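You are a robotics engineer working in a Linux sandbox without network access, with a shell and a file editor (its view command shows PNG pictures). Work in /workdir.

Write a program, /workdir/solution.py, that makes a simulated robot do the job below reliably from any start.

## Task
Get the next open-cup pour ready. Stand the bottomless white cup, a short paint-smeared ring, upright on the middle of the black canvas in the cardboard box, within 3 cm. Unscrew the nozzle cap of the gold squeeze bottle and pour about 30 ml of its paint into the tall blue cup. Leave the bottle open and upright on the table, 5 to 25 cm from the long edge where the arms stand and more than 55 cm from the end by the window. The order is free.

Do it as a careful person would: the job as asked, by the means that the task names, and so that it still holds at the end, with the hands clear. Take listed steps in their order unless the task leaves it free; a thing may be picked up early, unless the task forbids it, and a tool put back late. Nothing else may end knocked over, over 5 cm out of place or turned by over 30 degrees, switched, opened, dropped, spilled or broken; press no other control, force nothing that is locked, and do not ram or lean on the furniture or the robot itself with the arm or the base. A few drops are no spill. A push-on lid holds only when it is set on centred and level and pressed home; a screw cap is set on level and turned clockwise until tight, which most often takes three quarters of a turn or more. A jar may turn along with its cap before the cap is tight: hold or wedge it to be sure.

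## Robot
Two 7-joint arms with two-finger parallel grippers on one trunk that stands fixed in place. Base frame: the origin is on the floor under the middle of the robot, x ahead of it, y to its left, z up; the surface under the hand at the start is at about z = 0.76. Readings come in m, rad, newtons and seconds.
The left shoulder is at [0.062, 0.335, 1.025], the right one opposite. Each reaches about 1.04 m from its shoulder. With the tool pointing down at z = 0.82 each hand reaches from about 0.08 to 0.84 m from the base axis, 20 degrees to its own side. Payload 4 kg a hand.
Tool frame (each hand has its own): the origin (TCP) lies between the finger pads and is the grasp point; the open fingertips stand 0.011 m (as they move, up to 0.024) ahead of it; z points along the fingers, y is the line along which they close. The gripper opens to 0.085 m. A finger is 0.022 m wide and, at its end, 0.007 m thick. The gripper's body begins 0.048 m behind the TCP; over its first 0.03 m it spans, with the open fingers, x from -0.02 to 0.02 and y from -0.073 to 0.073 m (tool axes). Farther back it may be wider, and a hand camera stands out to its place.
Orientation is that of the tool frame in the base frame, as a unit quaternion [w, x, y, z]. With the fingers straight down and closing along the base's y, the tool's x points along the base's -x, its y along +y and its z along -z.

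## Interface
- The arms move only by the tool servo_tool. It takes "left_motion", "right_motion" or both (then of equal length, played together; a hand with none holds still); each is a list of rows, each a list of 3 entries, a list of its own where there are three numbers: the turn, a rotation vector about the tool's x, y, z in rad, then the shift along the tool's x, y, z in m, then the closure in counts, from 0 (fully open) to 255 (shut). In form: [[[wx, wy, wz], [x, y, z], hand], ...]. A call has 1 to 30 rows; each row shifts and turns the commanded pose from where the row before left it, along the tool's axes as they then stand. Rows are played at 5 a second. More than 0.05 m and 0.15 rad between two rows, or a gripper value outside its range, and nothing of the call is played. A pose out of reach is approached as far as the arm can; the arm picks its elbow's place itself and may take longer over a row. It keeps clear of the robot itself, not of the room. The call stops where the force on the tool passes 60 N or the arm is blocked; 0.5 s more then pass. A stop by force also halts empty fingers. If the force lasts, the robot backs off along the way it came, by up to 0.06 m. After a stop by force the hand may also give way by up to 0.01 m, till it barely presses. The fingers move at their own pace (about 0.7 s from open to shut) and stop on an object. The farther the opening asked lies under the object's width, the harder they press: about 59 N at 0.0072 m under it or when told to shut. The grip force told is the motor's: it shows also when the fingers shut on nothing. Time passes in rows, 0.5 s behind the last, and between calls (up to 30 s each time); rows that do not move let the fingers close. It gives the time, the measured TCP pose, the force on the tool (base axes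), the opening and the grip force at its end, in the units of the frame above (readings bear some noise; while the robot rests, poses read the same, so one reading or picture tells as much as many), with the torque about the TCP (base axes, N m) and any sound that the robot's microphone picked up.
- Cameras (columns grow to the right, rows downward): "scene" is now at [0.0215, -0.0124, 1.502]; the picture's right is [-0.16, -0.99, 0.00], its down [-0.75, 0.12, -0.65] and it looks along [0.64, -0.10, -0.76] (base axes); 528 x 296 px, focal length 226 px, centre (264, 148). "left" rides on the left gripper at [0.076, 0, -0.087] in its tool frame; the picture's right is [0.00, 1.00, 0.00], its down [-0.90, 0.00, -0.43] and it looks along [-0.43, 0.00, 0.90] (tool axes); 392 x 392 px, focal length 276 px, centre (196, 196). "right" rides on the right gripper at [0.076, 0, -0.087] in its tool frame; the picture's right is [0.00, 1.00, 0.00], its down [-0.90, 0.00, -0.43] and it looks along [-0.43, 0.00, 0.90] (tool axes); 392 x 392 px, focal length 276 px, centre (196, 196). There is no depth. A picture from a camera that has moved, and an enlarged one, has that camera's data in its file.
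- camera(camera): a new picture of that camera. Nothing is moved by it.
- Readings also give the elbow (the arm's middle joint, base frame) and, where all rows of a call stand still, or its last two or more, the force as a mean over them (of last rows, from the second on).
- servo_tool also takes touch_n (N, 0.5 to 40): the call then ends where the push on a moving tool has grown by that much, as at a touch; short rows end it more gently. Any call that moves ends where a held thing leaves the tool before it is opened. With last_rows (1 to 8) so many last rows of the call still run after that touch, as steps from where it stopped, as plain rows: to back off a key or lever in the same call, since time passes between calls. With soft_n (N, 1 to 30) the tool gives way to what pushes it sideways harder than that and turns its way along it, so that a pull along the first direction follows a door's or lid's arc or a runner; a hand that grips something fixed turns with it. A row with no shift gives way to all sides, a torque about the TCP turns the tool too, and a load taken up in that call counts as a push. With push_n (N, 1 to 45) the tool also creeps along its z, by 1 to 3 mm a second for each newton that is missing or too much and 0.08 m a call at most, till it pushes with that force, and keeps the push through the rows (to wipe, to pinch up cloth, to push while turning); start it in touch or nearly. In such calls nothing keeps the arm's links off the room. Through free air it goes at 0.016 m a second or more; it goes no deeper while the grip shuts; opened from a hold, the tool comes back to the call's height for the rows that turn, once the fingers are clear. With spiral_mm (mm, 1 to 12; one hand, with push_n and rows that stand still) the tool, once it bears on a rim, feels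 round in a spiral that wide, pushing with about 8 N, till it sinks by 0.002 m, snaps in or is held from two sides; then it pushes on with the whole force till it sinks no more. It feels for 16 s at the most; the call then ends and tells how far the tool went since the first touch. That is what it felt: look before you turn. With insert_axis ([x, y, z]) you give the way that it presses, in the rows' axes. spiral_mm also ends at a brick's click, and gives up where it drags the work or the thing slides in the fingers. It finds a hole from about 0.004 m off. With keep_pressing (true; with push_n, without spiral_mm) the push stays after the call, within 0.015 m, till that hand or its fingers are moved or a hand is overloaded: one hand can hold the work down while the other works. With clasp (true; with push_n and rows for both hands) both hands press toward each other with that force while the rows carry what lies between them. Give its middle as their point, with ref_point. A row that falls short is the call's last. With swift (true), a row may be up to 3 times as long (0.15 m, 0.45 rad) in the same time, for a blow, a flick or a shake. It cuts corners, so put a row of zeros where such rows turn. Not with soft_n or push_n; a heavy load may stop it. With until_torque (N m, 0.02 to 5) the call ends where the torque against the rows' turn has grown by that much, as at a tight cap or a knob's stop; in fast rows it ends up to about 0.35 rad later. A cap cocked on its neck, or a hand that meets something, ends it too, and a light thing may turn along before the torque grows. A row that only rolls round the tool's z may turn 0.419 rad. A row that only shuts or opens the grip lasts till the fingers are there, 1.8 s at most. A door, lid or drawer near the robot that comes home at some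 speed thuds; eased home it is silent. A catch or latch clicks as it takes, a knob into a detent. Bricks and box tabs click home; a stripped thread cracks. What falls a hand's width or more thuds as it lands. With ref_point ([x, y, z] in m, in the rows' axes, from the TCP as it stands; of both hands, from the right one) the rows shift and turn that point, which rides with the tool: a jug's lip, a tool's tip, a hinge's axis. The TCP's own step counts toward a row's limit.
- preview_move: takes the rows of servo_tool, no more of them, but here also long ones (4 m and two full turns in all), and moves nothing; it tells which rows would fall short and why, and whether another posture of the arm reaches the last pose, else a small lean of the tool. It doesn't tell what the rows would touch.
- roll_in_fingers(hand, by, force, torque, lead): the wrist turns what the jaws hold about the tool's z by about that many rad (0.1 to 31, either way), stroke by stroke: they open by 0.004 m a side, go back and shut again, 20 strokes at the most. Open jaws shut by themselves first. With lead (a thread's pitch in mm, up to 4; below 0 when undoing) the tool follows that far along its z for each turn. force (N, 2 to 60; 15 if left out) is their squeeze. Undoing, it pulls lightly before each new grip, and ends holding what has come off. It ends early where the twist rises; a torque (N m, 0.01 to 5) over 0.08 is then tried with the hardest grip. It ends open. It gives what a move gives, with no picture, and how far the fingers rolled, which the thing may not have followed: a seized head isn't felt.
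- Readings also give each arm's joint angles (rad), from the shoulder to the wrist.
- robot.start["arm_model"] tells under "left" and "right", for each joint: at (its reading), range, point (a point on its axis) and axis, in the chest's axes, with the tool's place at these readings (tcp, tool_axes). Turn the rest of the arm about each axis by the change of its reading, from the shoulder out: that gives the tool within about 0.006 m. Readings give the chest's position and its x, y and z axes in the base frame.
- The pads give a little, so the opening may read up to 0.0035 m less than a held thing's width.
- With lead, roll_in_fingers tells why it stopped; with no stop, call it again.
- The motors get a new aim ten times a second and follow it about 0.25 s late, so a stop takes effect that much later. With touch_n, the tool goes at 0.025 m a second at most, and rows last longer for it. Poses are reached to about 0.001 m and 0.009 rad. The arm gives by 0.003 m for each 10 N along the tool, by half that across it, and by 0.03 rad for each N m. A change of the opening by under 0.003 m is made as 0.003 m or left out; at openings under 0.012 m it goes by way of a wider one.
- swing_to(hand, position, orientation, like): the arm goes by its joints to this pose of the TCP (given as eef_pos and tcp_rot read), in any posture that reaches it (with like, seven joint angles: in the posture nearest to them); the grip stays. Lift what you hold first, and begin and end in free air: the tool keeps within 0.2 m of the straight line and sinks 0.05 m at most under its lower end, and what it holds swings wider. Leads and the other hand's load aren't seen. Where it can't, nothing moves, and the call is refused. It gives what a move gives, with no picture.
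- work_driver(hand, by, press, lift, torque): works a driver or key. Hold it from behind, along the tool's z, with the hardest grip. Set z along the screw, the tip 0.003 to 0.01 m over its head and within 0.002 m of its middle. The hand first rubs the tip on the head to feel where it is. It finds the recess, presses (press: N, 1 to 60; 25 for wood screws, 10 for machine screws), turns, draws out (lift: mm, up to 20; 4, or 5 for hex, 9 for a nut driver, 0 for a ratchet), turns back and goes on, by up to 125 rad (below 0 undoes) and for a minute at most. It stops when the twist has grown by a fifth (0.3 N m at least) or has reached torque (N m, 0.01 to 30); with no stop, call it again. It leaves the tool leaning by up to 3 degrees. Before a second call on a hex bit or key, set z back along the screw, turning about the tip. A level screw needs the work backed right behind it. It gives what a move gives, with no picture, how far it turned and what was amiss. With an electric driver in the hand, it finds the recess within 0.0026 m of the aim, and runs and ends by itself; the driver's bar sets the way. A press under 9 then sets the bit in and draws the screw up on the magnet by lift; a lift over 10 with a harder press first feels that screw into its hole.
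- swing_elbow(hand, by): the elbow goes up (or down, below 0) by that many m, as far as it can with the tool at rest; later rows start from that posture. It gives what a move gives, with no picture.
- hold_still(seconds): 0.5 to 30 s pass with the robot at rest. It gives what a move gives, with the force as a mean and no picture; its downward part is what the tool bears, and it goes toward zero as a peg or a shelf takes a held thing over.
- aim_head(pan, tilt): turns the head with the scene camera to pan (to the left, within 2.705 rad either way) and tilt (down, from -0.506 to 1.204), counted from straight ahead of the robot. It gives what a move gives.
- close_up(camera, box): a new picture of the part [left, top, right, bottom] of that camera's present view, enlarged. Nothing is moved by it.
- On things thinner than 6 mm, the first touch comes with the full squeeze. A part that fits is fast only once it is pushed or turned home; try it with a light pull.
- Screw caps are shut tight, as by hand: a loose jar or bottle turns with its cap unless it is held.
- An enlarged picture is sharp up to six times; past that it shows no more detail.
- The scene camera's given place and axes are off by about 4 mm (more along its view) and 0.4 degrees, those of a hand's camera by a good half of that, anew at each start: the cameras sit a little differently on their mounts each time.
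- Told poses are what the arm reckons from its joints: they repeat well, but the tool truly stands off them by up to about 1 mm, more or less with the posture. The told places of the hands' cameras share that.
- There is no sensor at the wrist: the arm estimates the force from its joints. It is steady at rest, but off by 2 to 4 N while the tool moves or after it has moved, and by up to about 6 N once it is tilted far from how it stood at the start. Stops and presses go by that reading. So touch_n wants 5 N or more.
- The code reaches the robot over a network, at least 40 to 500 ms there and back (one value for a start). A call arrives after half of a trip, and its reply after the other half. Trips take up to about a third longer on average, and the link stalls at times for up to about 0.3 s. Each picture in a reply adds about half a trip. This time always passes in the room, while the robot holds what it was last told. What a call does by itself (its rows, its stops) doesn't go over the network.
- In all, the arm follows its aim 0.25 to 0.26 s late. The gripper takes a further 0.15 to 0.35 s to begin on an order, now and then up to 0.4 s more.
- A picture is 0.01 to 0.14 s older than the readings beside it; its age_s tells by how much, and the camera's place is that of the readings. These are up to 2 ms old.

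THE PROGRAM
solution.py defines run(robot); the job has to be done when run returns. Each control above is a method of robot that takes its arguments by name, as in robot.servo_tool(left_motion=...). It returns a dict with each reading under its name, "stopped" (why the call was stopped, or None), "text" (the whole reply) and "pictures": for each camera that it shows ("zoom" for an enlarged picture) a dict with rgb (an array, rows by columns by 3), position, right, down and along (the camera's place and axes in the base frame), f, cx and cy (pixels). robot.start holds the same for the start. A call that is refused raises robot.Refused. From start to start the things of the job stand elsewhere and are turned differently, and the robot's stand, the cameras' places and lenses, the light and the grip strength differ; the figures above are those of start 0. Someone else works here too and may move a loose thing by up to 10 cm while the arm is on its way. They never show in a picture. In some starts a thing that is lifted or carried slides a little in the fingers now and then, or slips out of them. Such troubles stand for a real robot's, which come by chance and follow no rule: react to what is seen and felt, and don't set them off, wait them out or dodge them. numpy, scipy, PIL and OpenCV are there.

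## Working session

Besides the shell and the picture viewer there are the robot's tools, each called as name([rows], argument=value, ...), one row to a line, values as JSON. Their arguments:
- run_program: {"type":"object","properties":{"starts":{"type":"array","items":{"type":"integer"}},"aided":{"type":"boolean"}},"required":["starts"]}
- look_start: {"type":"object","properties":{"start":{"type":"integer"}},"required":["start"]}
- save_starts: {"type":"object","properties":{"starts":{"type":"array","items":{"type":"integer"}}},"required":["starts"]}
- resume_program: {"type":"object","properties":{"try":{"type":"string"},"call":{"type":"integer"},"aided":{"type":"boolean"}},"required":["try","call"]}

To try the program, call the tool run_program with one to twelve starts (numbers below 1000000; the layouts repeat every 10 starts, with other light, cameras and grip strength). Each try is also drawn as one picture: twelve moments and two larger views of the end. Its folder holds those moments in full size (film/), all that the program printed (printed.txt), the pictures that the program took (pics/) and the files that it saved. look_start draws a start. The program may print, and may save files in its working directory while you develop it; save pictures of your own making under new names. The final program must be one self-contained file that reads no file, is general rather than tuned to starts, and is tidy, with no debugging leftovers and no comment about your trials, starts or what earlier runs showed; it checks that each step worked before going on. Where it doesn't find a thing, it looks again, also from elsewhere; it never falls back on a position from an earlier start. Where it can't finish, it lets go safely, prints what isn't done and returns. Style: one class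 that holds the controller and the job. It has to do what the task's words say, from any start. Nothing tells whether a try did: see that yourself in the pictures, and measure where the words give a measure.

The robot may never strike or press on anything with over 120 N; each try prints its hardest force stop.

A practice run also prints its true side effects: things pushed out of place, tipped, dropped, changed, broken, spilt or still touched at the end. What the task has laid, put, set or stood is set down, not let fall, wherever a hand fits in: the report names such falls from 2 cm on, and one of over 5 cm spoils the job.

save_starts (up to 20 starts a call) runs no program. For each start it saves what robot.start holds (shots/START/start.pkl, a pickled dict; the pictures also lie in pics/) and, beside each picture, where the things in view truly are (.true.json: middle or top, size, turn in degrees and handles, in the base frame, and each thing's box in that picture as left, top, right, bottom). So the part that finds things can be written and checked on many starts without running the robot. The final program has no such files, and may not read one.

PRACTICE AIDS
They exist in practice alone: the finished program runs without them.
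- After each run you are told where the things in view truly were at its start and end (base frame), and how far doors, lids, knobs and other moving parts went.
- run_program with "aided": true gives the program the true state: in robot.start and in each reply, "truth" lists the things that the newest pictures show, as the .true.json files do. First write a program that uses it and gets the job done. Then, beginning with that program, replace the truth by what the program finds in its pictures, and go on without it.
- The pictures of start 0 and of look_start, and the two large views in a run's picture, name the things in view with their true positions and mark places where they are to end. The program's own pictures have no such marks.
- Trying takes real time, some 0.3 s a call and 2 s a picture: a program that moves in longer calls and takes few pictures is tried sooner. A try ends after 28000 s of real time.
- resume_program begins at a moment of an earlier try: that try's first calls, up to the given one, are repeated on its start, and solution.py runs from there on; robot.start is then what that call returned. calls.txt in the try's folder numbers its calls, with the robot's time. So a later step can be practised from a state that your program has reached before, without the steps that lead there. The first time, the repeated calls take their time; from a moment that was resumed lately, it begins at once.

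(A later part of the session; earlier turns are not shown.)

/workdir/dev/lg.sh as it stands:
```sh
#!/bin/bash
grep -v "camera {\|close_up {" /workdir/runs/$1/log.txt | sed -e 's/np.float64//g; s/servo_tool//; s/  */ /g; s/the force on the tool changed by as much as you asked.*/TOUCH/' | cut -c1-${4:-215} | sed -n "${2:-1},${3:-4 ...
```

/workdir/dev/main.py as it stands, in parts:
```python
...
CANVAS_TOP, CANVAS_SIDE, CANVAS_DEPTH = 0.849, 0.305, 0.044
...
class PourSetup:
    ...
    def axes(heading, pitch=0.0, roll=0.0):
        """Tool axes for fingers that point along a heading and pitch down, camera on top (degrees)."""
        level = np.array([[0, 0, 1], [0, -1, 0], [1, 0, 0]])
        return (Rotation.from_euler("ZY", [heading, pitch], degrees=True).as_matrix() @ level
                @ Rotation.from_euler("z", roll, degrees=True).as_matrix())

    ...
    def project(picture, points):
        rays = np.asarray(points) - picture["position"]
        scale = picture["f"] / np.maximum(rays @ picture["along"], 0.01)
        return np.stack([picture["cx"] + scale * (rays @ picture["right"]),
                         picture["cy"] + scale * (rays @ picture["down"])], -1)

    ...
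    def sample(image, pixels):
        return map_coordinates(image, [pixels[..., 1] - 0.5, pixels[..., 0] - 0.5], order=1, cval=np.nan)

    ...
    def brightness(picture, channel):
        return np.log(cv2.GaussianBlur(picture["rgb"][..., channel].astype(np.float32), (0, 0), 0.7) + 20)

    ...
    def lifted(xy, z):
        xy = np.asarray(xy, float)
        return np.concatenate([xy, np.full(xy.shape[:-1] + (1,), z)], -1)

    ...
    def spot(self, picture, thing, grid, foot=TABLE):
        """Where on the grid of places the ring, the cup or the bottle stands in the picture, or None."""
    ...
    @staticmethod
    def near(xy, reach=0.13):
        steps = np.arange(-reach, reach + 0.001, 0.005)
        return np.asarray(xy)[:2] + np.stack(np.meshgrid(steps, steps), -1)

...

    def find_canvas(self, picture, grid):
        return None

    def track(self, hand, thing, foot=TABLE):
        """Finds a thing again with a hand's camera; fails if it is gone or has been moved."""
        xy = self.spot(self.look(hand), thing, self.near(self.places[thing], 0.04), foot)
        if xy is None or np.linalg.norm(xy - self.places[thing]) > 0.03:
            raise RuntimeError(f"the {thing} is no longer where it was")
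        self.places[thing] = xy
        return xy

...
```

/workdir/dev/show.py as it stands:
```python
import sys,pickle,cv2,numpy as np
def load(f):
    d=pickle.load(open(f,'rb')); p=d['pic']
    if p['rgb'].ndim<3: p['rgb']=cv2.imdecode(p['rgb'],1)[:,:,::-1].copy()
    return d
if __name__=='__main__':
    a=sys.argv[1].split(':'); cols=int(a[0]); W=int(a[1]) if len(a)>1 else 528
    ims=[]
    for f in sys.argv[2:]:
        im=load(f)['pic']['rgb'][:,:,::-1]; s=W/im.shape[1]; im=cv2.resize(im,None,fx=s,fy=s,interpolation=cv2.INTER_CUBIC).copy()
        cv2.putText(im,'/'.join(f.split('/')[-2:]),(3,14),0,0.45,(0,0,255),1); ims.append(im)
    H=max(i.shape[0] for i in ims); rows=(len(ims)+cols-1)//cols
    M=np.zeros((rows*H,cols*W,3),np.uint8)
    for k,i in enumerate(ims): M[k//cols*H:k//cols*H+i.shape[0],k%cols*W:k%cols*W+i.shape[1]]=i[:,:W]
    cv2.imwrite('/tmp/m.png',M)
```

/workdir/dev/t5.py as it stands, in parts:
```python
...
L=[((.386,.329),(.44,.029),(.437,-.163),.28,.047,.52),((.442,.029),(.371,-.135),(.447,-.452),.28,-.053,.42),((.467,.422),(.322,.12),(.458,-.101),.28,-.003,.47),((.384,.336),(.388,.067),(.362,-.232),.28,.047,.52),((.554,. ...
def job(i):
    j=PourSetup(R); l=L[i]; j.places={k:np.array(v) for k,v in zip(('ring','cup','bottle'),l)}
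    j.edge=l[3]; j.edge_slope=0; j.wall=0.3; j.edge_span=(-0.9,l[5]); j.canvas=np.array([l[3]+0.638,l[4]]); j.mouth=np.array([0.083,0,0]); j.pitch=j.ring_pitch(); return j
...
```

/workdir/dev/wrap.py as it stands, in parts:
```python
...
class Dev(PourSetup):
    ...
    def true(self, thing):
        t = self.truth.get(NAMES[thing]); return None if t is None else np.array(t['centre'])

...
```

```bash
cd /workdir/runs; ../dev/lg.sh 011_start24 1 400 205 | grep -v "spot cup\|spot bottle\|MOVED" | sed -n '8,100p'; grep "spot cup" 011_start24/log.txt | tail -4
```

```text
 spot ring [0.5698 0.1631] [1.0] err [15.7912 0.1468] true [0.554 0.163 0.779]
 choose take the ring [((0.018), 0.003)] 10 of 3
16 51.9 pick_ring>swing>go swing_to left [0.4731, 0.1459, 1.0999] q [ 1. 0.03 0.05 2.1 -1.95 -0.91 1.29] el 1.4449 F [-0.9, 2.4, -0.8] op 0.0851 0.0 
17 52.8 place_ring>pick_ring>grip left [0.473, 0.1459, 1.1002] q [ 1. 0.03 0.05 2.1 -1.95 -0.91 1.29] el 1.4449 F [-0.7, 2.3, -1.0] op 0.0851 0.1 
19 55.2 place_ring>pick_ring>move left [0.4734, 0.1449, 0.8535] q [ 0.92 0.7 -0.02 2.41 -1.14 -0.96 0.03] el 1.3459 F [0.5, 2.0, -1.0] op 0.0851 0.0 
 spot ring [0.5581 0.1614] [0.93] err [ 4.0796 -1.5681] true [0.554 0.163 0.779]
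21 56.4 place_ring>pick_ring>move left [0.5025, 0.1517, 0.8252] q [ 0.86 0.8 0. 2.36 -1.02 -0.97 -0.02] el 1.3168 F [-1.5, 3.2, -1.2] op 0.0851 0.1 
 spot ring [0.5578 0.1611] [0.9] err [ 3.7996 -1.9481] true [0.554 0.163 0.779]
23 57.4 place_ring>pick_ring>move left [0.5008, 0.1513, 0.8254] q [ 0.85 0.8 -0. 2.37 -1.01 -0.98 -0.04] el 1.3171 F [-0.3, 2.7, -1.4] op 0.0851 0.0 
24 60.8 place_ring>pick_ring left [0.5581, 0.1617, 0.7848] q [ 0.74 0.93 0.04 2.24 -0.86 -0.95 -0.05] el 1.2761 F [-1.1, 1.8, -0.2] op 0.0851 0.0 
25 63.2 pick_ring>take>grip left [0.5578, 0.1617, 0.785] q [ 0.74 0.93 0.04 2.24 -0.86 -0.96 -0.05] el 1.2761 F [-1.2, 1.8, 0.1] op 0.0562 4.4 stopped in row 1 (left hand): the held thing left the tool; th
27 65.1 place_ring>pick_ring>move left [0.5578, 0.1615, 0.8506] q [ 0.77 0.73 0.09 2.26 -0.96 -0.82 0.11] el 1.3379 F [0.5, 2.5, -2.1] op 0.0559 4.2 
29 67.5 place_ring>pick_ring>move left [0.5574, 0.1605, 1.0992] q [ 0.86 0.14 0.17 1.99 -1.92 -0.7 1.41] el 1.4408 F [-0.4, 0.1, -1.3] op 0.0559 4.7 
30 73.8 place_ring>swing>go swing_to left [0.6857, 0.1005, 1.1203] q [ 0.35 0.3 0.01 1.69 -0.06 0.18 0.06] el 1.4259 F [-0.1, 0.3, -1.3] op 0.0559 4.4 
32 76.2 place_ring>move left [0.8727, 0.0319, 0.9883] q [ 0.35 0.88 0.01 1.1 -0.06 0.2 0.06] el 1.2928 F [0.8, 1.2, 1.1] op 0.0559 4.7 
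34 77.7 place_ring>move left [0.9482, 0.0046, 0.9204] q [ 0.36 1.18 0.03 0.66 -0.07 0.34 0.05] el 1.183 F [0.1, 0.1, -0.6] op 0.0559 4.0 
35 78.7 place_ring>set_down>move left [0.9668, -0.0023, 0.8946] q [ 0.36 1.3 0.04 0.49 -0.07 0.4 0.04] el 1.1389 F [0.6, 2.0, -0.2] op 0.0559 4.5 
36 81.5 place_ring>set_down left [0.9672, -0.0038, 0.8724] q [ 0.36 1.33 0.04 0.49 -0.07 0.37 0.04] el 1.1259 F [-1.1, 0.8, -0.6] op 0.0559 4.3 stopped in row 9 (left hand): the force on the tool changed b
37 82.9 place_ring>release>grip left [0.9672, -0.0038, 0.8725] q [ 0.36 1.33 0.04 0.49 -0.07 0.37 0.04] el 1.1269 F [-1.0, 0.8, -0.8] op 0.0851 0.1 
38 84.5 place_ring>move left [0.9191, 0.0145, 0.9207] q [ 0.35 1.09 0.01 0.89 -0.06 0.2 0.06] el 1.2209 F [-0.8, 1.5, -1.6] op 0.0851 0.0 
40 86.2 place_ring>move left [0.8547, 0.0384, 0.9995] q [ 0.37 0.82 0.03 1.19 -0.06 0.18 0.04] el 1.311 F [0.1, 1.1, -0.5] op 0.0851 0.0 
42 88.5 place_ring>move left [0.6859, 0.1014, 1.1203] q [ 0.35 0.3 0. 1.69 -0.04 0.19 0.05] el 1.426 F [1.1, 0.4, -1.6] op 0.0851 0.0 
44 89.5 place_ring>park>move left [0.6862, 0.1011, 1.1199] q [ 0.35 0.3 0. 1.69 -0.04 0.19 0.05] el 1.426 F [1.2, 0.3, -1.6] op 0.0851 0.0 
45 97.3 park>swing>go swing_to left [0.3801, 0.4596, 1.15] q [-0.98 0.33 0.04 1.55 2.39 -1.89 -0.9 ] el 1.423 F [1.3, -0.5, -0.8] op 0.0851 0.1 
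 choose take the bottle [((0.082), 0.0)] 80 of 14
49 99.2 open_bottle>hold_bottle>grip right [0.4201, -0.4799, 1.15] q [-1.12 0.69 -0.11 1.57 2.09 -2.04 -0.78] el 1.3491 F [0.0, -3.3, 2.0] op 0.0751 0.0 
50 101.1 open_bottle>hold_bottle>move right [0.3989, -0.4273, 1.0349] q [-1.2 0.92 -0.4 1.68 2.38 -1.77 -0.62] el 1.282 F [0.6, -3.2, 3.4] op 0.0751 0.0 
52 103.0 open_bottle>hold_bottle>move right [0.3985, -0.4292, 0.8346] q [-1.15 1.34 -0.3 1.54 2.5 -1.61 -0.4 ] el 1.122 F [0.9, -2.9, 2.8] op 0.0751 0.0 
54 104.4 open_bottle>hold_bottle>move right [0.3929, -0.3777, 0.8353] q [-1.13 1.32 -0.34 1.71 2.48 -1.46 -0.33] el 1.1309 F [1.8, -3.4, 2.6] op 0.0751 0.0 
56 106.4 open_bottle>hold_bottle>move right [0.4029, -0.3186, 0.8347] q [-1.06 1.33 -0.37 1.83 2.4 -1.32 -0.26] el 1.1263 F [0.1, -4.8, 1.3] op 0.0751 0.0 
57 108.2 hold_bottle>take>grip right [0.4034, -0.3199, 0.835] q [-1.06 1.33 -0.37 1.82 2.4 -1.32 -0.27] el 1.127 F [0.3, -4.1, 0.9] op 0.0514 48.6 
 choose open the bottle [((0.112), (0.014))] (array([ 0.403, -0.2 ]), 90) of 108
60 109.9 bring_bottle_into_reach>stand_bottle>move right [0.4037, -0.3194, 0.865] q [-1.08 1.26 -0.4 1.87 2.39 -1.33 -0.3 ] el 1.1548 F [1.4, -2.7, -0.1] op 0.0514 48.5 
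61 111.7 bring_bottle_into_reach>stand_bottle>move right [0.4022, -0.2001, 0.8646] q [-0.85 1.3 -0.5 1.95 2.32 -1.16 -0.27] el 1.142 F [1.1, -2.8, 0.6] op 0.0514 48.4 
62 113.2 bring_bottle_into_reach>stand_bottle>raise_elbow swing_elbow right [0.4026, -0.2004, 0.8647] q [-0.62 1.21 -0.19 1.96 2.14 -1.41 -0.08] el 1.1739 F [0.8, -2.7, 0.7] op 0.0514 49.2 
64 114.2 stand_bottle>set_down>move right [0.4024, -0.1994, 0.8546] q [-0.62 1.24 -0.19 1.94 2.14 -1.41 -0.07] el 1.1609 F [1.7, -3.6, 3.3] op 0.0514 48.6 
65 116.8 bring_bottle_into_reach>stand_bottle>set_down right [0.4034, -0.2002, 0.8352] q [-0.62 1.29 -0.18 1.92 2.14 -1.39 -0.05] el 1.1441 F [0.5, -2.9, 3.1] op 0.0514 48.4 stopped in row 9 (right hand): 
66 128.5 unscrew>swing>go swing_to left [0.3599, 0.15, 1.0803] q [ 0.49 0.09 -0.05 1.65 0.01 1.4 -0.54] el 1.444 F [-1.6, 1.7, -0.5] op 0.0851 0.0 
67 131.3 open_bottle>unscrew>move left [0.4031, -0.1996, 0.9795] q [ 0.97 0.86 -0.07 0.75 0.05 1.54 -1.02] el 1.2989 F [-1.2, 1.5, 0.0] op 0.0851 0.0 
70 133.1 open_bottle>unscrew>grip left [0.4029, -0.2004, 0.9797] q [ 0.97 0.86 -0.07 0.75 0.05 1.54 -1.02] el 1.2999 F [-0.7, 1.4, 0.0] op 0.0603 0.1 
71 135.7 open_bottle>unscrew left [0.4032, -0.2, 0.9291] q [ 0.96 0.88 -0.07 0.87 0.05 1.4 -1.02] el 1.2942 F [-0.6, 2.1, 0.7] op 0.0603 0.0 
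72 137.1 open_bottle>unscrew>grip left [0.4034, -0.1995, 0.9296] q [ 0.96 0.88 -0.07 0.87 0.06 1.4 -1.01] el 1.2931 F [-1.9, 3.3, 2.0] op 0.0363 16.5 
73 162.8 open_bottle>unscrew roll_in_fingers left [0.4027, -0.1985, 0.9384] q [ 1.13 0.87 0.35 0.88 -0.28 1.43 -2.76] el 1.2952 F [-1.2, 1.8, -1.1] op 0.0363 58.7 it has come off its thread and is still he
74 164.2 open_bottle>unscrew>move left [0.4026, -0.1985, 0.9752] q [ 1.12 0.85 0.36 0.79 -0.27 1.53 -2.77] el 1.3 F [-1.3, 2.9, 0.4] op 0.0363 58.1 
 choose put the cap down [((0.064), (0.01))] [0.483 0.12 0.7835] of 39
77 167.2 open_bottle>put_aside>move left [0.4825, 0.1198, 0.9743] q [ 0.73 0.46 0.42 1.53 -0.2 1.19 -2.18] el 1.4009 F [-2.3, 2.1, 0.9] op 0.0363 59.0 
78 169.6 put_aside>set_down>move left [0.4831, 0.1214, 0.8031] q [ 0.67 0.7 0.34 1.75 -0.33 0.75 -2.07] el 1.3451 F [-0.2, 3.0, 0.1] op 0.0363 59.0 
79 172.0 open_bottle>put_aside>set_down left [0.4835, 0.1204, 0.7847] q [ 0.67 0.74 0.33 1.76 -0.34 0.7 -2.07] el 1.3349 F [-1.5, 1.7, 0.4] op 0.0363 58.1 stopped in row 9 (left hand): the force on the too
80 173.2 put_aside>release>grip left [0.4835, 0.1204, 0.7847] q [ 0.67 0.74 0.33 1.76 -0.34 0.7 -2.07] el 1.3349 F [-1.5, 1.6, 0.1] op 0.0603 0.1 
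81 175.2 open_bottle>put_aside>move left [0.4825, 0.1209, 0.975] q [ 0.74 0.46 0.44 1.53 -0.21 1.2 -2.17] el 1.4 F [-1.1, 1.0, -0.2] op 0.0603 0.1 
 choose pour [((0.051), 0.001)] (80, -1, 80) of 24
83 176.6 pour>move left [0.4824, 0.12, 1.0601] q [ 0.74 0.4 0.45 1.33 -0.18 1.45 -2.21] el 1.4099 F [-3.0, 1.2, 0.7] op 0.0603 0.1 
84 188.1 pour>swing>go swing_to left [0.416, 0.1122, 1.1055] q [ 0.14 0.2 0.04 1.62 2.51 -1.41 -1.36] el 1.4369 F [-0.4, 0.3, -0.8] op 0.0603 0.0 
85 189.3 pour>move left [0.4155, 0.1116, 1.0349] q [ 0.14 0.26 0.04 1.78 2.48 -1.24 -1.24] el 1.4312 F [-0.4, 0.9, 0.2] op 0.0603 0.0 
87 190.3 pour>move left [0.3999, 0.1121, 1.0348] q [ 0.15 0.22 0.04 1.83 2.48 -1.21 -1.23] el 1.4352 F [1.0, 0.5, 0.1] op 0.0603 0.1 
90 194.0 pour>move right [0.4969, -0.0332, 0.9726] q [-0.33 0.98 -0.44 2.05 1.53 -1.21 -0.13] el 1.261 F [1.2, -3.5, 2.1] op 0.0514 48.9 
93 196.8 pour>move right [0.4561, -0.0259, 0.9213] q [-0.29 1.11 -0.38 2.15 1.47 -1.24 1.08] el 1.215 F [-0.7, -2.6, 0.0] op 0.0514 48.6 
97 199.8 pour>move right [0.4952, -0.034, 0.9717] q [-0.32 0.98 -0.42 2.06 1.52 -1.22 -0.12] el 1.261 F [0.3, -1.6, -0.2] op 0.0514 48.3 
98 201.0 pour>park>grip left [0.4002, 0.1123, 1.0347] q [ 0.15 0.22 0.04 1.83 2.48 -1.21 -1.23] el 1.4349 F [1.0, 1.1, -0.6] op 0.0751 0.0 
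99 202.2 pour>park>move left [0.3997, 0.1128, 1.1208] q [ 0.16 0.15 0.05 1.63 2.52 -1.43 -1.4 ] el 1.4408 F [-0.1, -0.8, -1.3] op 0.0751 0.1 
100 205.8 park>swing>go swing_to left [0.3794, 0.4602, 1.1499] q [-0.98 0.33 0.04 1.55 2.39 -1.89 -0.9 ] el 1.423 F [-0.6, -0.2, -1.1] op 0.0751 0.0 
 choose leave the bottle [((0.042), (0.002))] (array([ 0.493, -0.11 ]), 75) of 108
102 208.4 leave_bottle>stand_bottle>move right [0.4951, -0.0336, 0.8647] q [-0.3 1.25 -0.36 1.97 1.55 -1.23 0.06] el 1.158 F [0.7, -2.0, 2.1] op 0.0514 48.9 
103 209.8 leave_bottle>stand_bottle>move right [0.4937, -0.1099, 0.8648] q [-0.44 1.23 -0.29 2.03 1.63 -1.29 0.09] el 1.165 F [1.1, -2.4, -0.9] op 0.0514 48.7 
105 210.8 stand_bottle>set_down>move right [0.4926, -0.11, 0.8551] q [-0.44 1.26 -0.28 2.02 1.63 -1.29 0.11] el 1.155 F [0.6, -2.6, 0.9] op 0.0514 48.4 
106 213.3 leave_bottle>stand_bottle>set_down right [0.4926, -0.1097, 0.8351] q [-0.44 1.31 -0.28 1.99 1.64 -1.29 0.13] el 1.1341 F [0.9, -1.9, 3.1] op 0.0514 49.3 stopped in row 9 (right hand): the force o
107 214.5 leave_bottle>release>grip right [0.4926, -0.1096, 0.835] q [-0.44 1.31 -0.28 1.99 1.64 -1.29 0.13] el 1.1341 F [1.2, -2.0, 3.1] op 0.0751 0.1 
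108 216.3 leave_bottle>move right [0.4723, -0.1883, 0.8352] q [-0.58 1.29 -0.18 1.97 1.83 -1.37 0.07] el 1.1431 F [1.5, -2.9, 1.6] op 0.0751 0.0 
110 217.3 leave_bottle>park>grip right [0.4724, -0.188, 0.8351] q [-0.58 1.29 -0.18 1.97 1.83 -1.37 0.07] el 1.142 F [1.4, -2.8, 1.5] op 0.0751 0.0 
111 219.7 leave_bottle>park>move right [0.4719, -0.1868, 1.1212] q [-0.65 0.53 -0.28 2.08 1.77 -1.52 -0.56] el 1.3889 F [-0.8, -3.7, 1.3] op 0.0751 0.0 
112 222.2 park>swing>go swing_to right [0.4195, -0.4804, 1.1496] q [-1.11 0.69 -0.1 1.57 2.09 -2.05 -0.77] el 1.3501 F [1.2, -3.1, 1.0] op 0.0751 0.0 
    spot cup [ 0.3935 -0.0136] [0.97] err [13.5419 -0.6241] true [ 0.38  -0.013  0.815]
    spot cup [ 0.3784 -0.0129] [0.94] err [-1.5926  0.097 ] true [ 0.38  -0.013  0.815]
    spot cup [ 0.3776 -0.0123] [0.71] err [-2.4271  0.6616] true [ 0.38  -0.013  0.815]
    spot cup [ 0.3933 -0.0139] [0.95] err [13.3173 -0.9129] true [ 0.38  -0.013  0.815]
```

```bash
cd /workdir/dev; cat > ls.py <<'E'
import sys,glob
from show import load
for f in sorted(glob.glob(f'../runs/{sys.argv[1]}/p[0-9]*.pkl')):
    d=load(f)
    if d['cam'] in sys.argv[2:]: print(f[-8:-4],d['cam'],'Z' if d['zoom'] else '','>'.join(d['who'][:-1]),d['s'].get(d['cam']+'_eef_pos',''),end=' | ')
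print()
E
python3 ls.py 011_start26 right; python3 ls.py 011_start27 right; python3 ls.py 011_start24 left right; python3 ls.py 011_start21 left
```

```text
p035 right   [0.42, -0.4798, 1.15] | p043 right   [0.42, -0.4798, 1.15] | p051 right   [0.42, -0.4798, 1.15] | p059 right   [0.42, -0.4798, 1.15] | p065 right   [0.4199, -0.4798, 1.1501] | p076 right  hold_bottle>track [0.3189, -0.2797, 0.8341] | p078 right  hold_bottle>track [0.332, -0.226, 0.8353] | p081 right  open_bottle>hold_bottle [0.3414, -0.167, 0.836] | p085 right  bring_bottle_into_reach>stand_bottle [0.36, -0.1996, 0.8655] | p091 right   [0.3598, -0.199, 0.8644] | p095 right  bring_bottle_into_reach>stand_bottle [0.36, -0.1987, 0.8638] | p103 right   [0.3603, -0.1998, 0.8586] | p107 right  bring_bottle_into_reach>stand_bottle [0.3603, -0.1999, 0.8653] | p114 right   [0.3596, -0.1989, 0.8596] | p118 right  bring_bottle_into_reach>stand_bottle [0.3599, -0.1991, 0.8655] | p125 right   [0.3593, -0.1986, 0.8599] | p129 right  leave_bottle>stand_bottle [0.3712, -0.1899, 0.8651] | p136 right   [0.3713, -0.19, 0.8597] | p140 right  leave_bottle>stand_bottle [0.3715, -0.1903, 0.8653] | p147 right   [0.3708, -0.189, 0.8597] | p151 right  leave_bottle>stand_bottle [0.371, -0.1901, 0.8655] | p158 right   [0.371, -0.1904, 0.8597] | p162 right  leave_bottle>stand_bottle [0.3709, -0.1905, 0.8652] | p169 right   [0.3712, -0.189, 0.8597] | 
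p038 right   [0.4202, -0.4796, 1.15] | p046 right   [0.4202, -0.4796, 1.15] | p054 right   [0.4202, -0.4796, 1.15] | p062 right   [0.4202, -0.4796, 1.15] | p078 right  hold_bottle>track [0.4547, -0.0949, 0.8348] | p080 right  hold_bottle>track [0.4753, -0.0548, 0.8352] | p083 right  open_bottle>hold_bottle [0.4984, -0.0008, 0.8346] | p088 right  bring_bottle_into_reach>stand_bottle [0.4131, 0.0404, 0.8653] | p094 right  open_bottle>unscrew [0.4141, 0.04, 0.8347] | p100 right  open_bottle>unscrew [0.4143, 0.0403, 0.8348] | p117 right  pour [0.4483, 0.3386, 0.9721] | p120 right  pour [0.4109, 0.3373, 0.9203] | p129 right  leave_bottle>stand_bottle [0.4238, 0.1398, 0.8659] | p136 right   [0.4239, 0.1401, 0.8412] | p140 right  leave_bottle>stand_bottle [0.4238, 0.1407, 0.8648] | p147 right   [0.4239, 0.1403, 0.841] | p151 right  leave_bottle>stand_bottle [0.4235, 0.1403, 0.8652] | p158 right   [0.4241, 0.1399, 0.8412] | p162 right  leave_bottle>stand_bottle [0.4238, 0.1398, 0.8649] | p169 right   [0.4238, 0.1402, 0.8412] | 
p020 left  pick_ring>track [0.4734, 0.1449, 0.8535] | p022 left  pick_ring>track [0.5025, 0.1517, 0.8252] | p026 left  place_ring>pick_ring [0.5578, 0.1617, 0.785] | p028 left  place_ring>pick_ring [0.5578, 0.1615, 0.8506] | p031 left  place_ring [0.6857, 0.1005, 1.1203] | p033 left  place_ring [0.8727, 0.0319, 0.9883] | p039 left  place_ring [0.9191, 0.0145, 0.9207] | p041 left  place_ring [0.8547, 0.0384, 0.9995] | p043 left  place_ring [0.6859, 0.1014, 1.1203] | p053 right  hold_bottle>track [0.3985, -0.4292, 0.8346] | p055 right  hold_bottle>track [0.3929, -0.3777, 0.8353] | p058 right  open_bottle>hold_bottle [0.4034, -0.3199, 0.835] | p063 right  bring_bottle_into_reach>stand_bottle [0.4026, -0.2004, 0.8647] | p068 left  open_bottle>unscrew [0.4031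, -0.1996, 0.9795] | p069 right  open_bottle>unscrew [0.4035, -0.2002, 0.8352] | p075 right  open_bottle>unscrew [0.4033, -0.2002, 0.8353] | p086 left  pour>track [0.4155, 0.1116, 1.0349] | p088 left  pour [0.3999, 0.1121, 1.0348] | p089 left Z pour [0.3999, 0.1121, 1.0348] | p091 left  pour>track [0.4, 0.1123, 1.0348] | p092 right  pour [0.4969, -0.0332, 0.9726] | p094 left Z pour [0.4002, 0.1123, 1.0347] | p095 right  pour [0.4561, -0.0259, 0.9213] | p104 right  leave_bottle>stand_bottle [0.4937, -0.1099, 0.8648] | p109 right  leave_bottle>track [0.4723, -0.1883, 0.8352] | 
p020 left  pick_ring>track [0.4216, 0.1118, 0.8654] | p022 left  pick_ring>track [0.4342, 0.0762, 0.8314] | p024 left   [0.4342, 0.0762, 0.8314] | p037 left  pick_ring>track [0.389, 0.002, 0.8646] | p039 left  pick_ring>track [0.4364, -0.0059, 0.8324] | p043 left  place_ring>pick_ring [0.4827, -0.0248, 0.7852] | p045 left  place_ring>pick_ring [0.4828, -0.0243, 0.8495] | p048 left  place_ring [0.6436, 0.0699, 1.1198] | p050 left  place_ring [0.8255, -0.0134, 0.9911] | p056 left  place_ring [0.8706, -0.0316, 0.9194] | p058 left  place_ring [0.808, -0.0041, 0.9997] | p060 left  place_ring [0.6441, 0.0707, 1.1213] | p082 left   [0.3799, 0.46, 1.1496] | p090 left   [0.3799, 0.4599, 1.1496] | p098 left   [0.3799, 0.46, 1.1496] | p106 left   [0.3799, 0.46, 1.1496] | 
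```

```bash
cd /workdir/dev; A=../runs/011_start26; B=../runs/011_start27; C=../runs/011_start24; D=../runs/011_start21; python3 show.py 5:350 $A/p081.pkl $A/p085.pkl $A/p107.pkl $B/p117.pkl $B/p120.pkl $C/p028.pkl $C/p031.pkl $C/p033.pkl $C/p039.pkl $C/p041.pkl $C/p043.pkl $C/p089.pkl $C/p091.pkl $C/p094.pkl $C/p068.pkl
```

```text
(no output)
```

View /tmp/m.png

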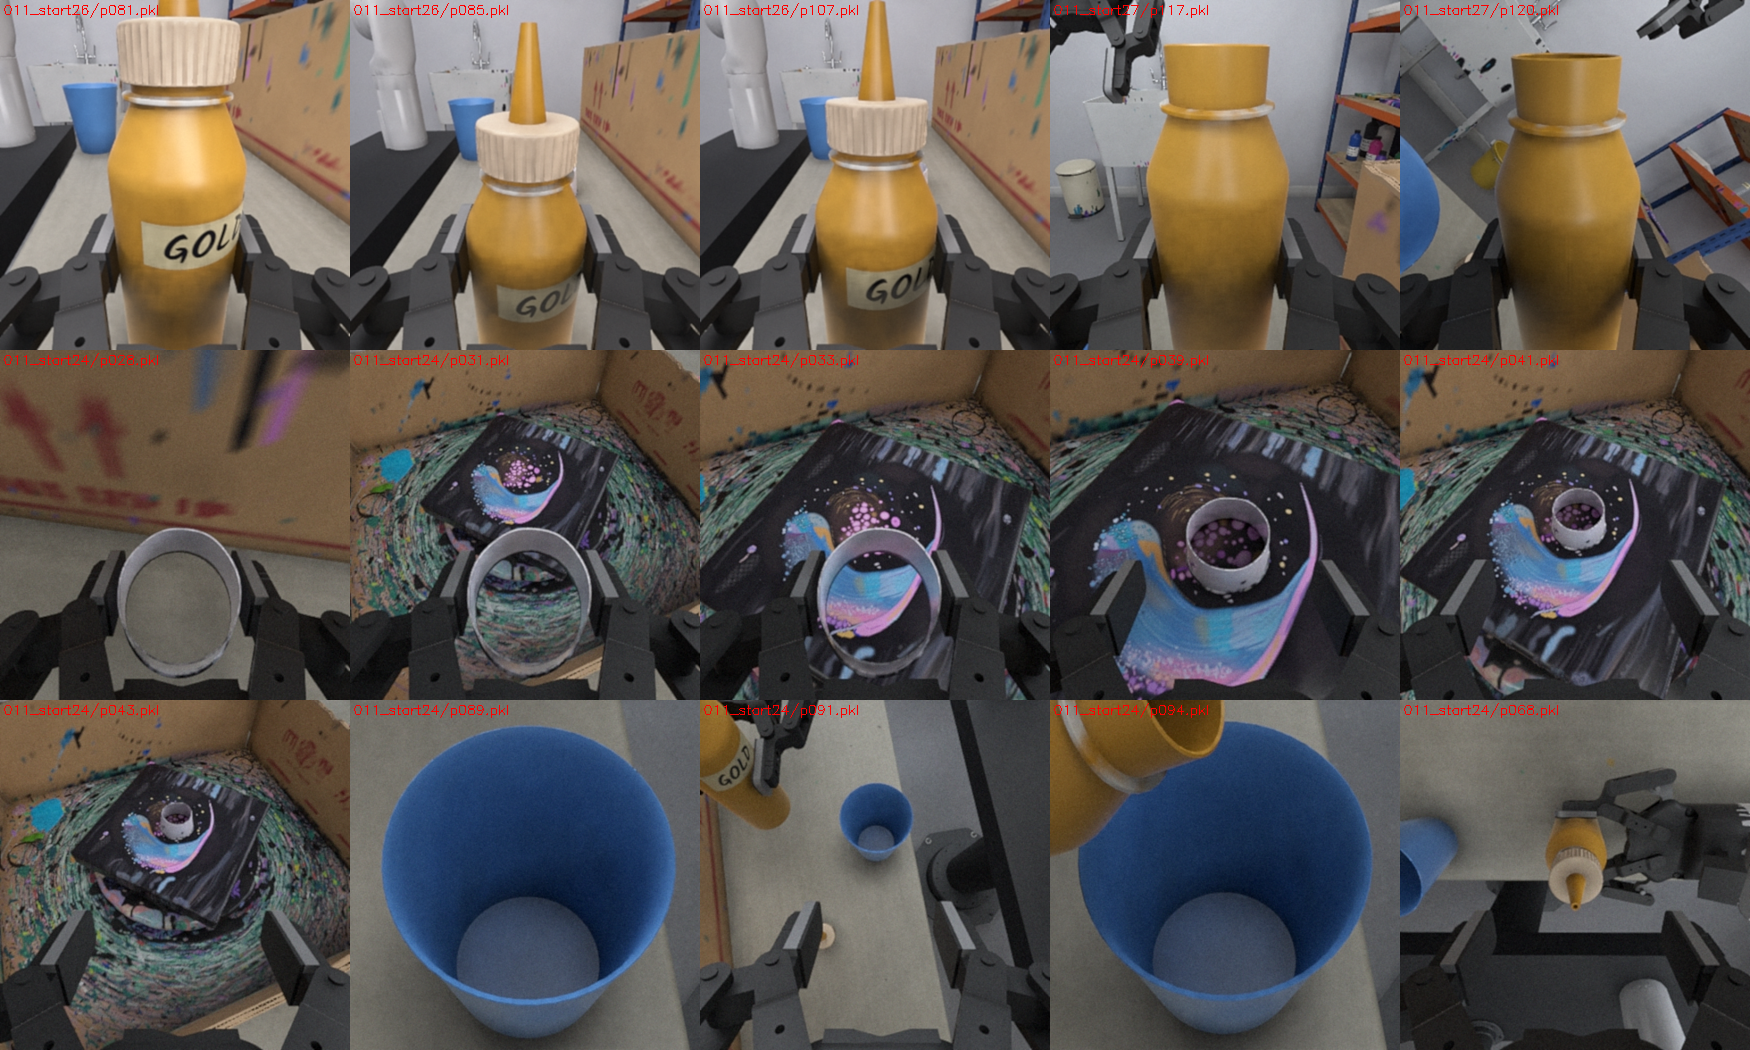

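```bash
cd /workdir/dev; python3 - <<'E'
s=open('main.py').read()
def rep(a,b,n=1):
    global s
    assert s.count(a)>=1,a
    s=s.replace(a,b,n)
def cut(a,b,new):
    global s
    i=s.index(a); j=s.index(b,i); s=s[:i]+new+s[j:]
cut('    def find_canvas(self','    def track(','''    def find_canvas(self, picture, guess, reach):
        """The middle of the dark square that stands out most within reach of the guess, or None."""
        image, yaws = self.brightness(picture, 1), np.arange(0.0, 90.0, 6.0)
        for step, band in ((0.012, 0.014), (0.004, 0.006), (0.0015, 0.004)):
            grid, found = self.near(guess, reach, step).reshape(-1, 2), []
            for yaw in yaws:
                contrast = 0
                for side in range(4):
                    _, along, out = self.axes(yaw + 90 * side).T
                    seen_from_front = out[:2] @ (picture["position"][:2] - guess) > CANVAS_SIDE / 2
                    border = (self.lifted(grid, CANVAS_TOP - CANVAS_DEPTH * seen_from_front)[:, None]
                              + CANVAS_SIDE * (out / 2 + np.linspace(-0.45, 0.45, 16)[:, None] * along))
                    outer, inner = (self.sample(image, self.project(picture, border + way * band * out)) for way in (1, -1))
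                    contrast += np.nan_to_num(outer - inner).clip(-0.6, 0.6).mean(1) / 4
                found.append((contrast.max(), yaw, grid[contrast.argmax()]))
            contrast, yaw, guess = max(found, key=lambda square: square[0])
            reach, yaws = 1.5 * step, yaw + np.linspace(-1, 1, 7) * (yaws[1] - yaws[0])
        self.last_share = contrast, yaw  # DEV
        return guess if contrast > 0.1 else None

''')
rep('''    def near(xy, reach=0.13):
        steps = np.arange(-reach, reach + 0.001, 0.005)''','''    def near(xy, reach=0.13, step=0.005):
        steps = np.arange(-reach, reach + step / 2, step)''')
open('main.py','w').write(s)
E
cat > t8.py <<'E'
import sys,glob,json,time
from t5 import *
from show import load
import vis0
j=job(0)
def test(n,p,t,g,r):
    t0=time.time(); xy=j.find_canvas(p,np.array(g),r); print(n,None if xy is None else np.round((xy-t[:2])*1000,1),np.round(j.last_share,2),round(time.time()-t0,2))
if 'shots' in sys.argv:
  for i in range(20):
    t={x['name']:x for x in json.load(open(f'../shots/{i%10}/pics/000_scene.true.json'))['things']}
    test(i,vis0.load(f'../shots/{i}/start.pkl')['pictures']['scene'],t['wet black canvas']['centre'],(L[i%10][3]+0.63,0),0.2)
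for f in sorted(glob.glob('../runs/0*/p[0-9]*.pkl')):
    d=load(f)
    if 'place_ring' in d['who'] and 'pick_ring' not in d['who'] and 'wet black canvas' in d['truth'] and (d['zoom'] or d['cam']=='left'):
        t=np.array(d['truth']['wet black canvas']['centre'])
        test(f[8:]+d['cam']+str(d['s']['left_eef_pos'][2]),d['pic'],t,t[:2]+[0.015,-0.01] if d['cam']=='left' else (t[0]-0.03,0),0.04 if d['cam']=='left' else 0.2)
        if d['cam']=='left' and d['s']['left_opening']>0.08:
            r=np.array(d['truth']['bottomless plastic cup']['centre']); xy=j.spot(d['pic'],'ring',j.near(t,0.1),CANVAS_TOP); print('      ring',None if xy is None else (xy-r[:2])*1000,j.last_share)
E
python3 t8.py shots
```

```text
0 [2.  3.5] [ 0.17 42.67] 0.24
1 [ 2.5 29.5] [0.27 2.  ] 0.31
2 [-3.5 -0.5] [ 0.15 45.33] 0.3
3 [ 1. 11.] [ 0.13 43.33] 0.22
4 [ 7. 85.] [0.19 6.  ] 0.31
5 [162. -13.] [0.18 0.  ] 0.28
6 [-3.  7.] [ 0.14 43.33] 0.29
7 [-14.   7.] [ 0.21 42.67] 0.29
8 [ 1.5 -3. ] [ 0.14 36.  ] 0.25
9 [127.5 -87. ] [0.14 6.  ] 0.34
10 [-14.   3.] [ 0.16 43.33] 0.34
11 [ 7.5 39. ] [0.24 1.33] 0.32
12 [-13.   10.5] [ 0.2 44. ] 0.34
13 [-31.5 -10.5] [ 0.18 42.67] 0.3
14 [-6.5  2.5] [ 0.15 47.33] 0.31
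15 [-14.  -1.] [ 0.17 42.  ] 0.32
16 [-6.  0.] [ 0.19 45.33] 0.3
17 [-28.5  -8. ] [ 0.22 42.67] 0.31
18 [-6.5 -0.5] [ 0.19 37.33] 0.31
19 [-14.    0.5] [ 0.18 44.  ] 0.3
009_start21/p008.pklscene1.1504 [-19.   -7.5] [ 0.26 41.33] 0.3
009_start21/p020.pklscene1.1504 [-20.   -0.5] [ 0.26 42.  ] 0.33
009_start21/p033.pklscene1.1504 [-20.   -0.5] [ 0.26 42.  ] 0.4
009_start27/p008.pklscene1.1502 [-17.5   6.5] [ 0.28 42.  ] 0.31
009_start27/p019.pklscene1.1501 [-17.5   6.5] [ 0.27 42.  ] 0.32
009_start27/p038.pklscene1.1503 [-17.5   6.5] [ 0.28 42.  ] 0.24
011_start21/p012.pklscene1.1501 [-20.  -9.] [ 0.25 41.33] 0.33
011_start21/p029.pklscene1.1504 [-18.5  -7.5] [ 0.26 41.33] 0.33
011_start21/p048.pklleft1.1198 [-7. -1.] [ 0.28 42.67] 0.06
011_start21/p050.pklleft0.9911 [-4.  -1.5] [ 0.25 41.33] 0.06
011_start21/p056.pklleft0.9194 [-7. -4.] [ 0.17 42.  ] 0.05
      ring [ 3.9209 -3.0066] [0.75, 0.22, 0.23, 0.23]
011_start21/p058.pklleft0.9997 [-5.5 -0. ] [ 0.26 40.  ] 0.06
      ring [ 4.5285 -2.6638] [0.4, 0.84, 0.38, 0.31]
011_start21/p060.pklleft1.1213 [-8.5 -1. ] [ 0.3 42. ] 0.06
      ring [ 5.544  -3.3183] [0.29, 0.32, 0.85, 0.27]
011_start24/p012.pklscene1.1502 [34.5 34.5] [0.25 3.33] 0.28
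011_start24/p031.pklleft1.1203 [-5.5 -5. ] [ 0.25 42.  ] 0.06
011_start24/p033.pklleft0.9883 [-5.5 -5. ] [ 0.2 42. ] 0.06
011_start24/p039.pklleft0.9207 [35.5  2.5] [ 0.1  -1.33] 0.06
      ring [ 3.3022 -3.7275] [0.88, 0.15, 0.15, 0.23]
011_start24/p041.pklleft0.9995 [-5.  -1.5] [ 0.24 42.  ] 0.06
      ring [ 4.0429 -4.3867] [0.17, 0.97, 0.34, 0.42]
011_start24/p043.pklleft1.1203 [-8.  -2.5] [ 0.27 42.67] 0.03
      ring [ 5.6277 -5.801 ] [0.53, 0.36, 0.92, 0.27]
011_start26/p012.pklscene1.1496 [-5.5 -2.5] [ 0.29 42.  ] 0.18
011_start26/p037.pklscene1.1002 [ -3.  -55.5] [ 0.16 10.67] 0.17
011_start26/p045.pklscene1.1002 [ -3.  -55.5] [ 0.16 10.67] 0.19
011_start26/p053.pklscene1.1002 [ -2.5 -55.5] [ 0.16 10.67] 0.17
011_start27/p012.pklscene1.1502 [-19.    6.5] [ 0.28 42.  ] 0.17
011_start27/p040.pklscene1.1003 [  25. -268.] [0.22 7.33] 0.17
011_start27/p048.pklscene1.1003 [   1. -246.] [ 0.17 -2.  ] 0.18
011_start27/p056.pklscene1.1003 [   1. -246.] [ 0.17 -2.  ] 0.17
```

```bash
cd /workdir/dev; python3 - <<'E'
s=open('main.py').read()
def cut(a,b,new):
    global s
    i=s.index(a); j=s.index(b,i); s=s[:i]+new+s[j:]
cut('    def find_canvas(self','    def track(','''    def find_canvas(self, picture, guess, reach):
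        """The middle of the dark square that stands out most within reach of the guess, or None."""
        image, yaws = self.brightness(picture, 1), np.arange(0.0, 90.0, 6.0)
        dark, plain = np.nanpercentile(self.sample(image, self.project(picture, self.lifted(self.near(guess, 0.25), CANVAS_TOP))), (8, 55))
        image = ((image - dark) / max(plain - dark, 0.1)).clip(0, 1)
        for step, band in ((0.012, 0.016), (0.004, 0.007), (0.0015, 0.004)):
            grid, found = self.near(guess, reach, step).reshape(-1, 2), []
            for yaw in yaws:
                contrasts, weights = [], []
                for side in range(4):
                    _, along, out = self.axes(yaw + 90 * side).T
                    facing = out[:2] @ (picture["position"][:2] - guess) > CANVAS_SIDE / 2
                    border = (self.lifted(grid, CANVAS_TOP - CANVAS_DEPTH * facing)[:, None]
                              + CANVAS_SIDE * (out / 2 + np.linspace(-0.47, 0.47, 24)[:, None] * along))
                    outer, inner = (self.sample(image, self.project(picture, border + way * band * out)) for way in (1, -1))
                    contrasts.append(np.nan_to_num(outer - inner).mean(1))
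                    weights.append(0.3 if facing else 1.0)  # a side that faces the camera ends in shadow
                contrast = np.average(contrasts, 0, weights)
                found.append((contrast.max(), yaw, grid[contrast.argmax()]))
            contrast, yaw, guess = max(found, key=lambda square: square[0])
            reach, yaws = 1.5 * step, yaw + np.linspace(-1, 1, 7) * (yaws[1] - yaws[0])
        self.last_share = contrast, yaw  # DEV
        return guess if contrast > 0.2 else None

''')
open('main.py','w').write(s)
E
python3 t8.py shots | grep -v ring
```

```text
0 None [ 0.2  42.67] 0.43
1 None [0.18 6.  ] 0.4
2 None [ 0.2  42.67] 0.4
3 None [ 0.12 42.67] 0.4
4 [-30.  81.] [0.22 7.33] 0.4
5 None [0.19 2.  ] 0.4
6 None [ 0.15 42.67] 0.39
7 None [ 0.18 82.  ] 0.4
8 [ 36.  211.5] [0.23 8.  ] 0.4
9 None [ 0.15 41.33] 0.4
10 None [ 0.2  42.67] 0.39
11 None [ 0.17 80.  ] 0.39
12 [-11.5   6.5] [ 0.29 42.67] 0.4
13 None [ 0.19 42.  ] 0.39
14 None [0.19 4.67] 0.4
15 None [ 0.15 83.33] 0.4
16 [-6. -1.] [ 0.23 43.33] 0.39
17 [-30.  -9.] [ 0.25 41.33] 0.4
18 [-12.    1.5] [ 0.21 42.  ] 0.4
19 None [ 0.18 42.67] 0.4
009_start21/p008.pklscene1.1504 [-20.   -7.5] [ 0.47 42.  ] 0.44
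009_start21/p020.pklscene1.1504 [-20.   -3.5] [ 0.44 42.  ] 0.42
009_start21/p033.pklscene1.1504 [-20.   -3.5] [ 0.45 42.  ] 0.44
009_start27/p008.pklscene1.1502 [-17.5   6.5] [ 0.44 42.67] 0.45
009_start27/p019.pklscene1.1501 [-17.5   6.5] [ 0.44 42.67] 0.45
009_start27/p038.pklscene1.1503 [-17.5   6.5] [ 0.44 42.67] 0.44
011_start21/p012.pklscene1.1501 [-20.   -7.5] [ 0.47 42.  ] 0.46
011_start21/p029.pklscene1.1504 [-20.   -7.5] [ 0.47 42.  ] 0.46
011_start21/p048.pklleft1.1198 [-7. -1.] [ 0.4 42. ] 0.09
011_start21/p050.pklleft0.9911 [-7. -0.] [ 0.32 41.33] 0.08
011_start21/p056.pklleft0.9194 None [ 0.12 38.  ] 0.08
011_start21/p058.pklleft0.9997 [-7.  -1.5] [ 0.38 42.  ] 0.1
011_start21/p060.pklleft1.1213 [-8.5 -1. ] [ 0.41 42.  ] 0.09
011_start24/p012.pklscene1.1502 [9.5 1. ] [ 0.41 42.67] 0.44
011_start24/p031.pklleft1.1203 [-7.  -2.5] [ 0.4 42. ] 0.09
011_start24/p033.pklleft0.9883 [-8.  -2.5] [ 0.3 42. ] 0.1
011_start24/p039.pklleft0.9207 [-9.5 -3. ] [ 0.22 42.  ] 0.09
011_start24/p041.pklleft0.9995 [-8. -4.] [ 0.35 42.67] 0.09
011_start24/p043.pklleft1.1203 [-8.  -2.5] [ 0.39 42.  ] 0.09
011_start26/p012.pklscene1.1496 [-7. -4.] [ 0.43 42.  ] 0.46
011_start26/p037.pklscene1.1002 None [ 0.18 -0.67] 0.46
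011_start26/p045.pklscene1.1002 None [0.17 0.  ] 0.45
011_start26/p053.pklscene1.1002 None [ 0.18 -0.67] 0.44
011_start27/p012.pklscene1.1502 [-17.5   8. ] [ 0.44 42.67] 0.44
011_start27/p040.pklscene1.1003 None [0.15 0.  ] 0.44
011_start27/p048.pklscene1.1003 None [0.15 0.  ] 0.44
011_start27/p056.pklscene1.1003 None [0.15 0.  ] 0.46
```

```bash
cd /workdir/dev; python3 - <<'E'
from t5 import *
from show import load
j=job(0); out=[]
for f in ['011_start24/p031','011_start21/p048','011_start24/p041']:
    d=load(f'../runs/{f}.pkl'); p=d['pic']; c=np.array(d['truth']['wet black canvas']['centre'])
    im=cv2.resize(p['rgb'][:,:,::-1],None,fx=3,fy=3,interpolation=cv2.INTER_CUBIC); im=cv2.convertScaleAbs(im,alpha=1.6)
    for z,col in ((0.849,(0,0,255)),(0.805,(0,255,255))):
        P=np.array([[c[0]+0.305/2**.5*np.cos(a),c[1]+0.305/2**.5*np.sin(a),z] for a in np.radians(-48+45+90*np.arange(4))])
        cv2.polylines(im,[np.int32(j.project(p,P)*3)],True,col,1)
    out.append(im[100:800,150:1000] if len(out)<2 else im[100:800,300:1150])
cv2.imwrite('/tmp/m.png',np.hstack(out[:2]))
E
```

```text
(no output)
```

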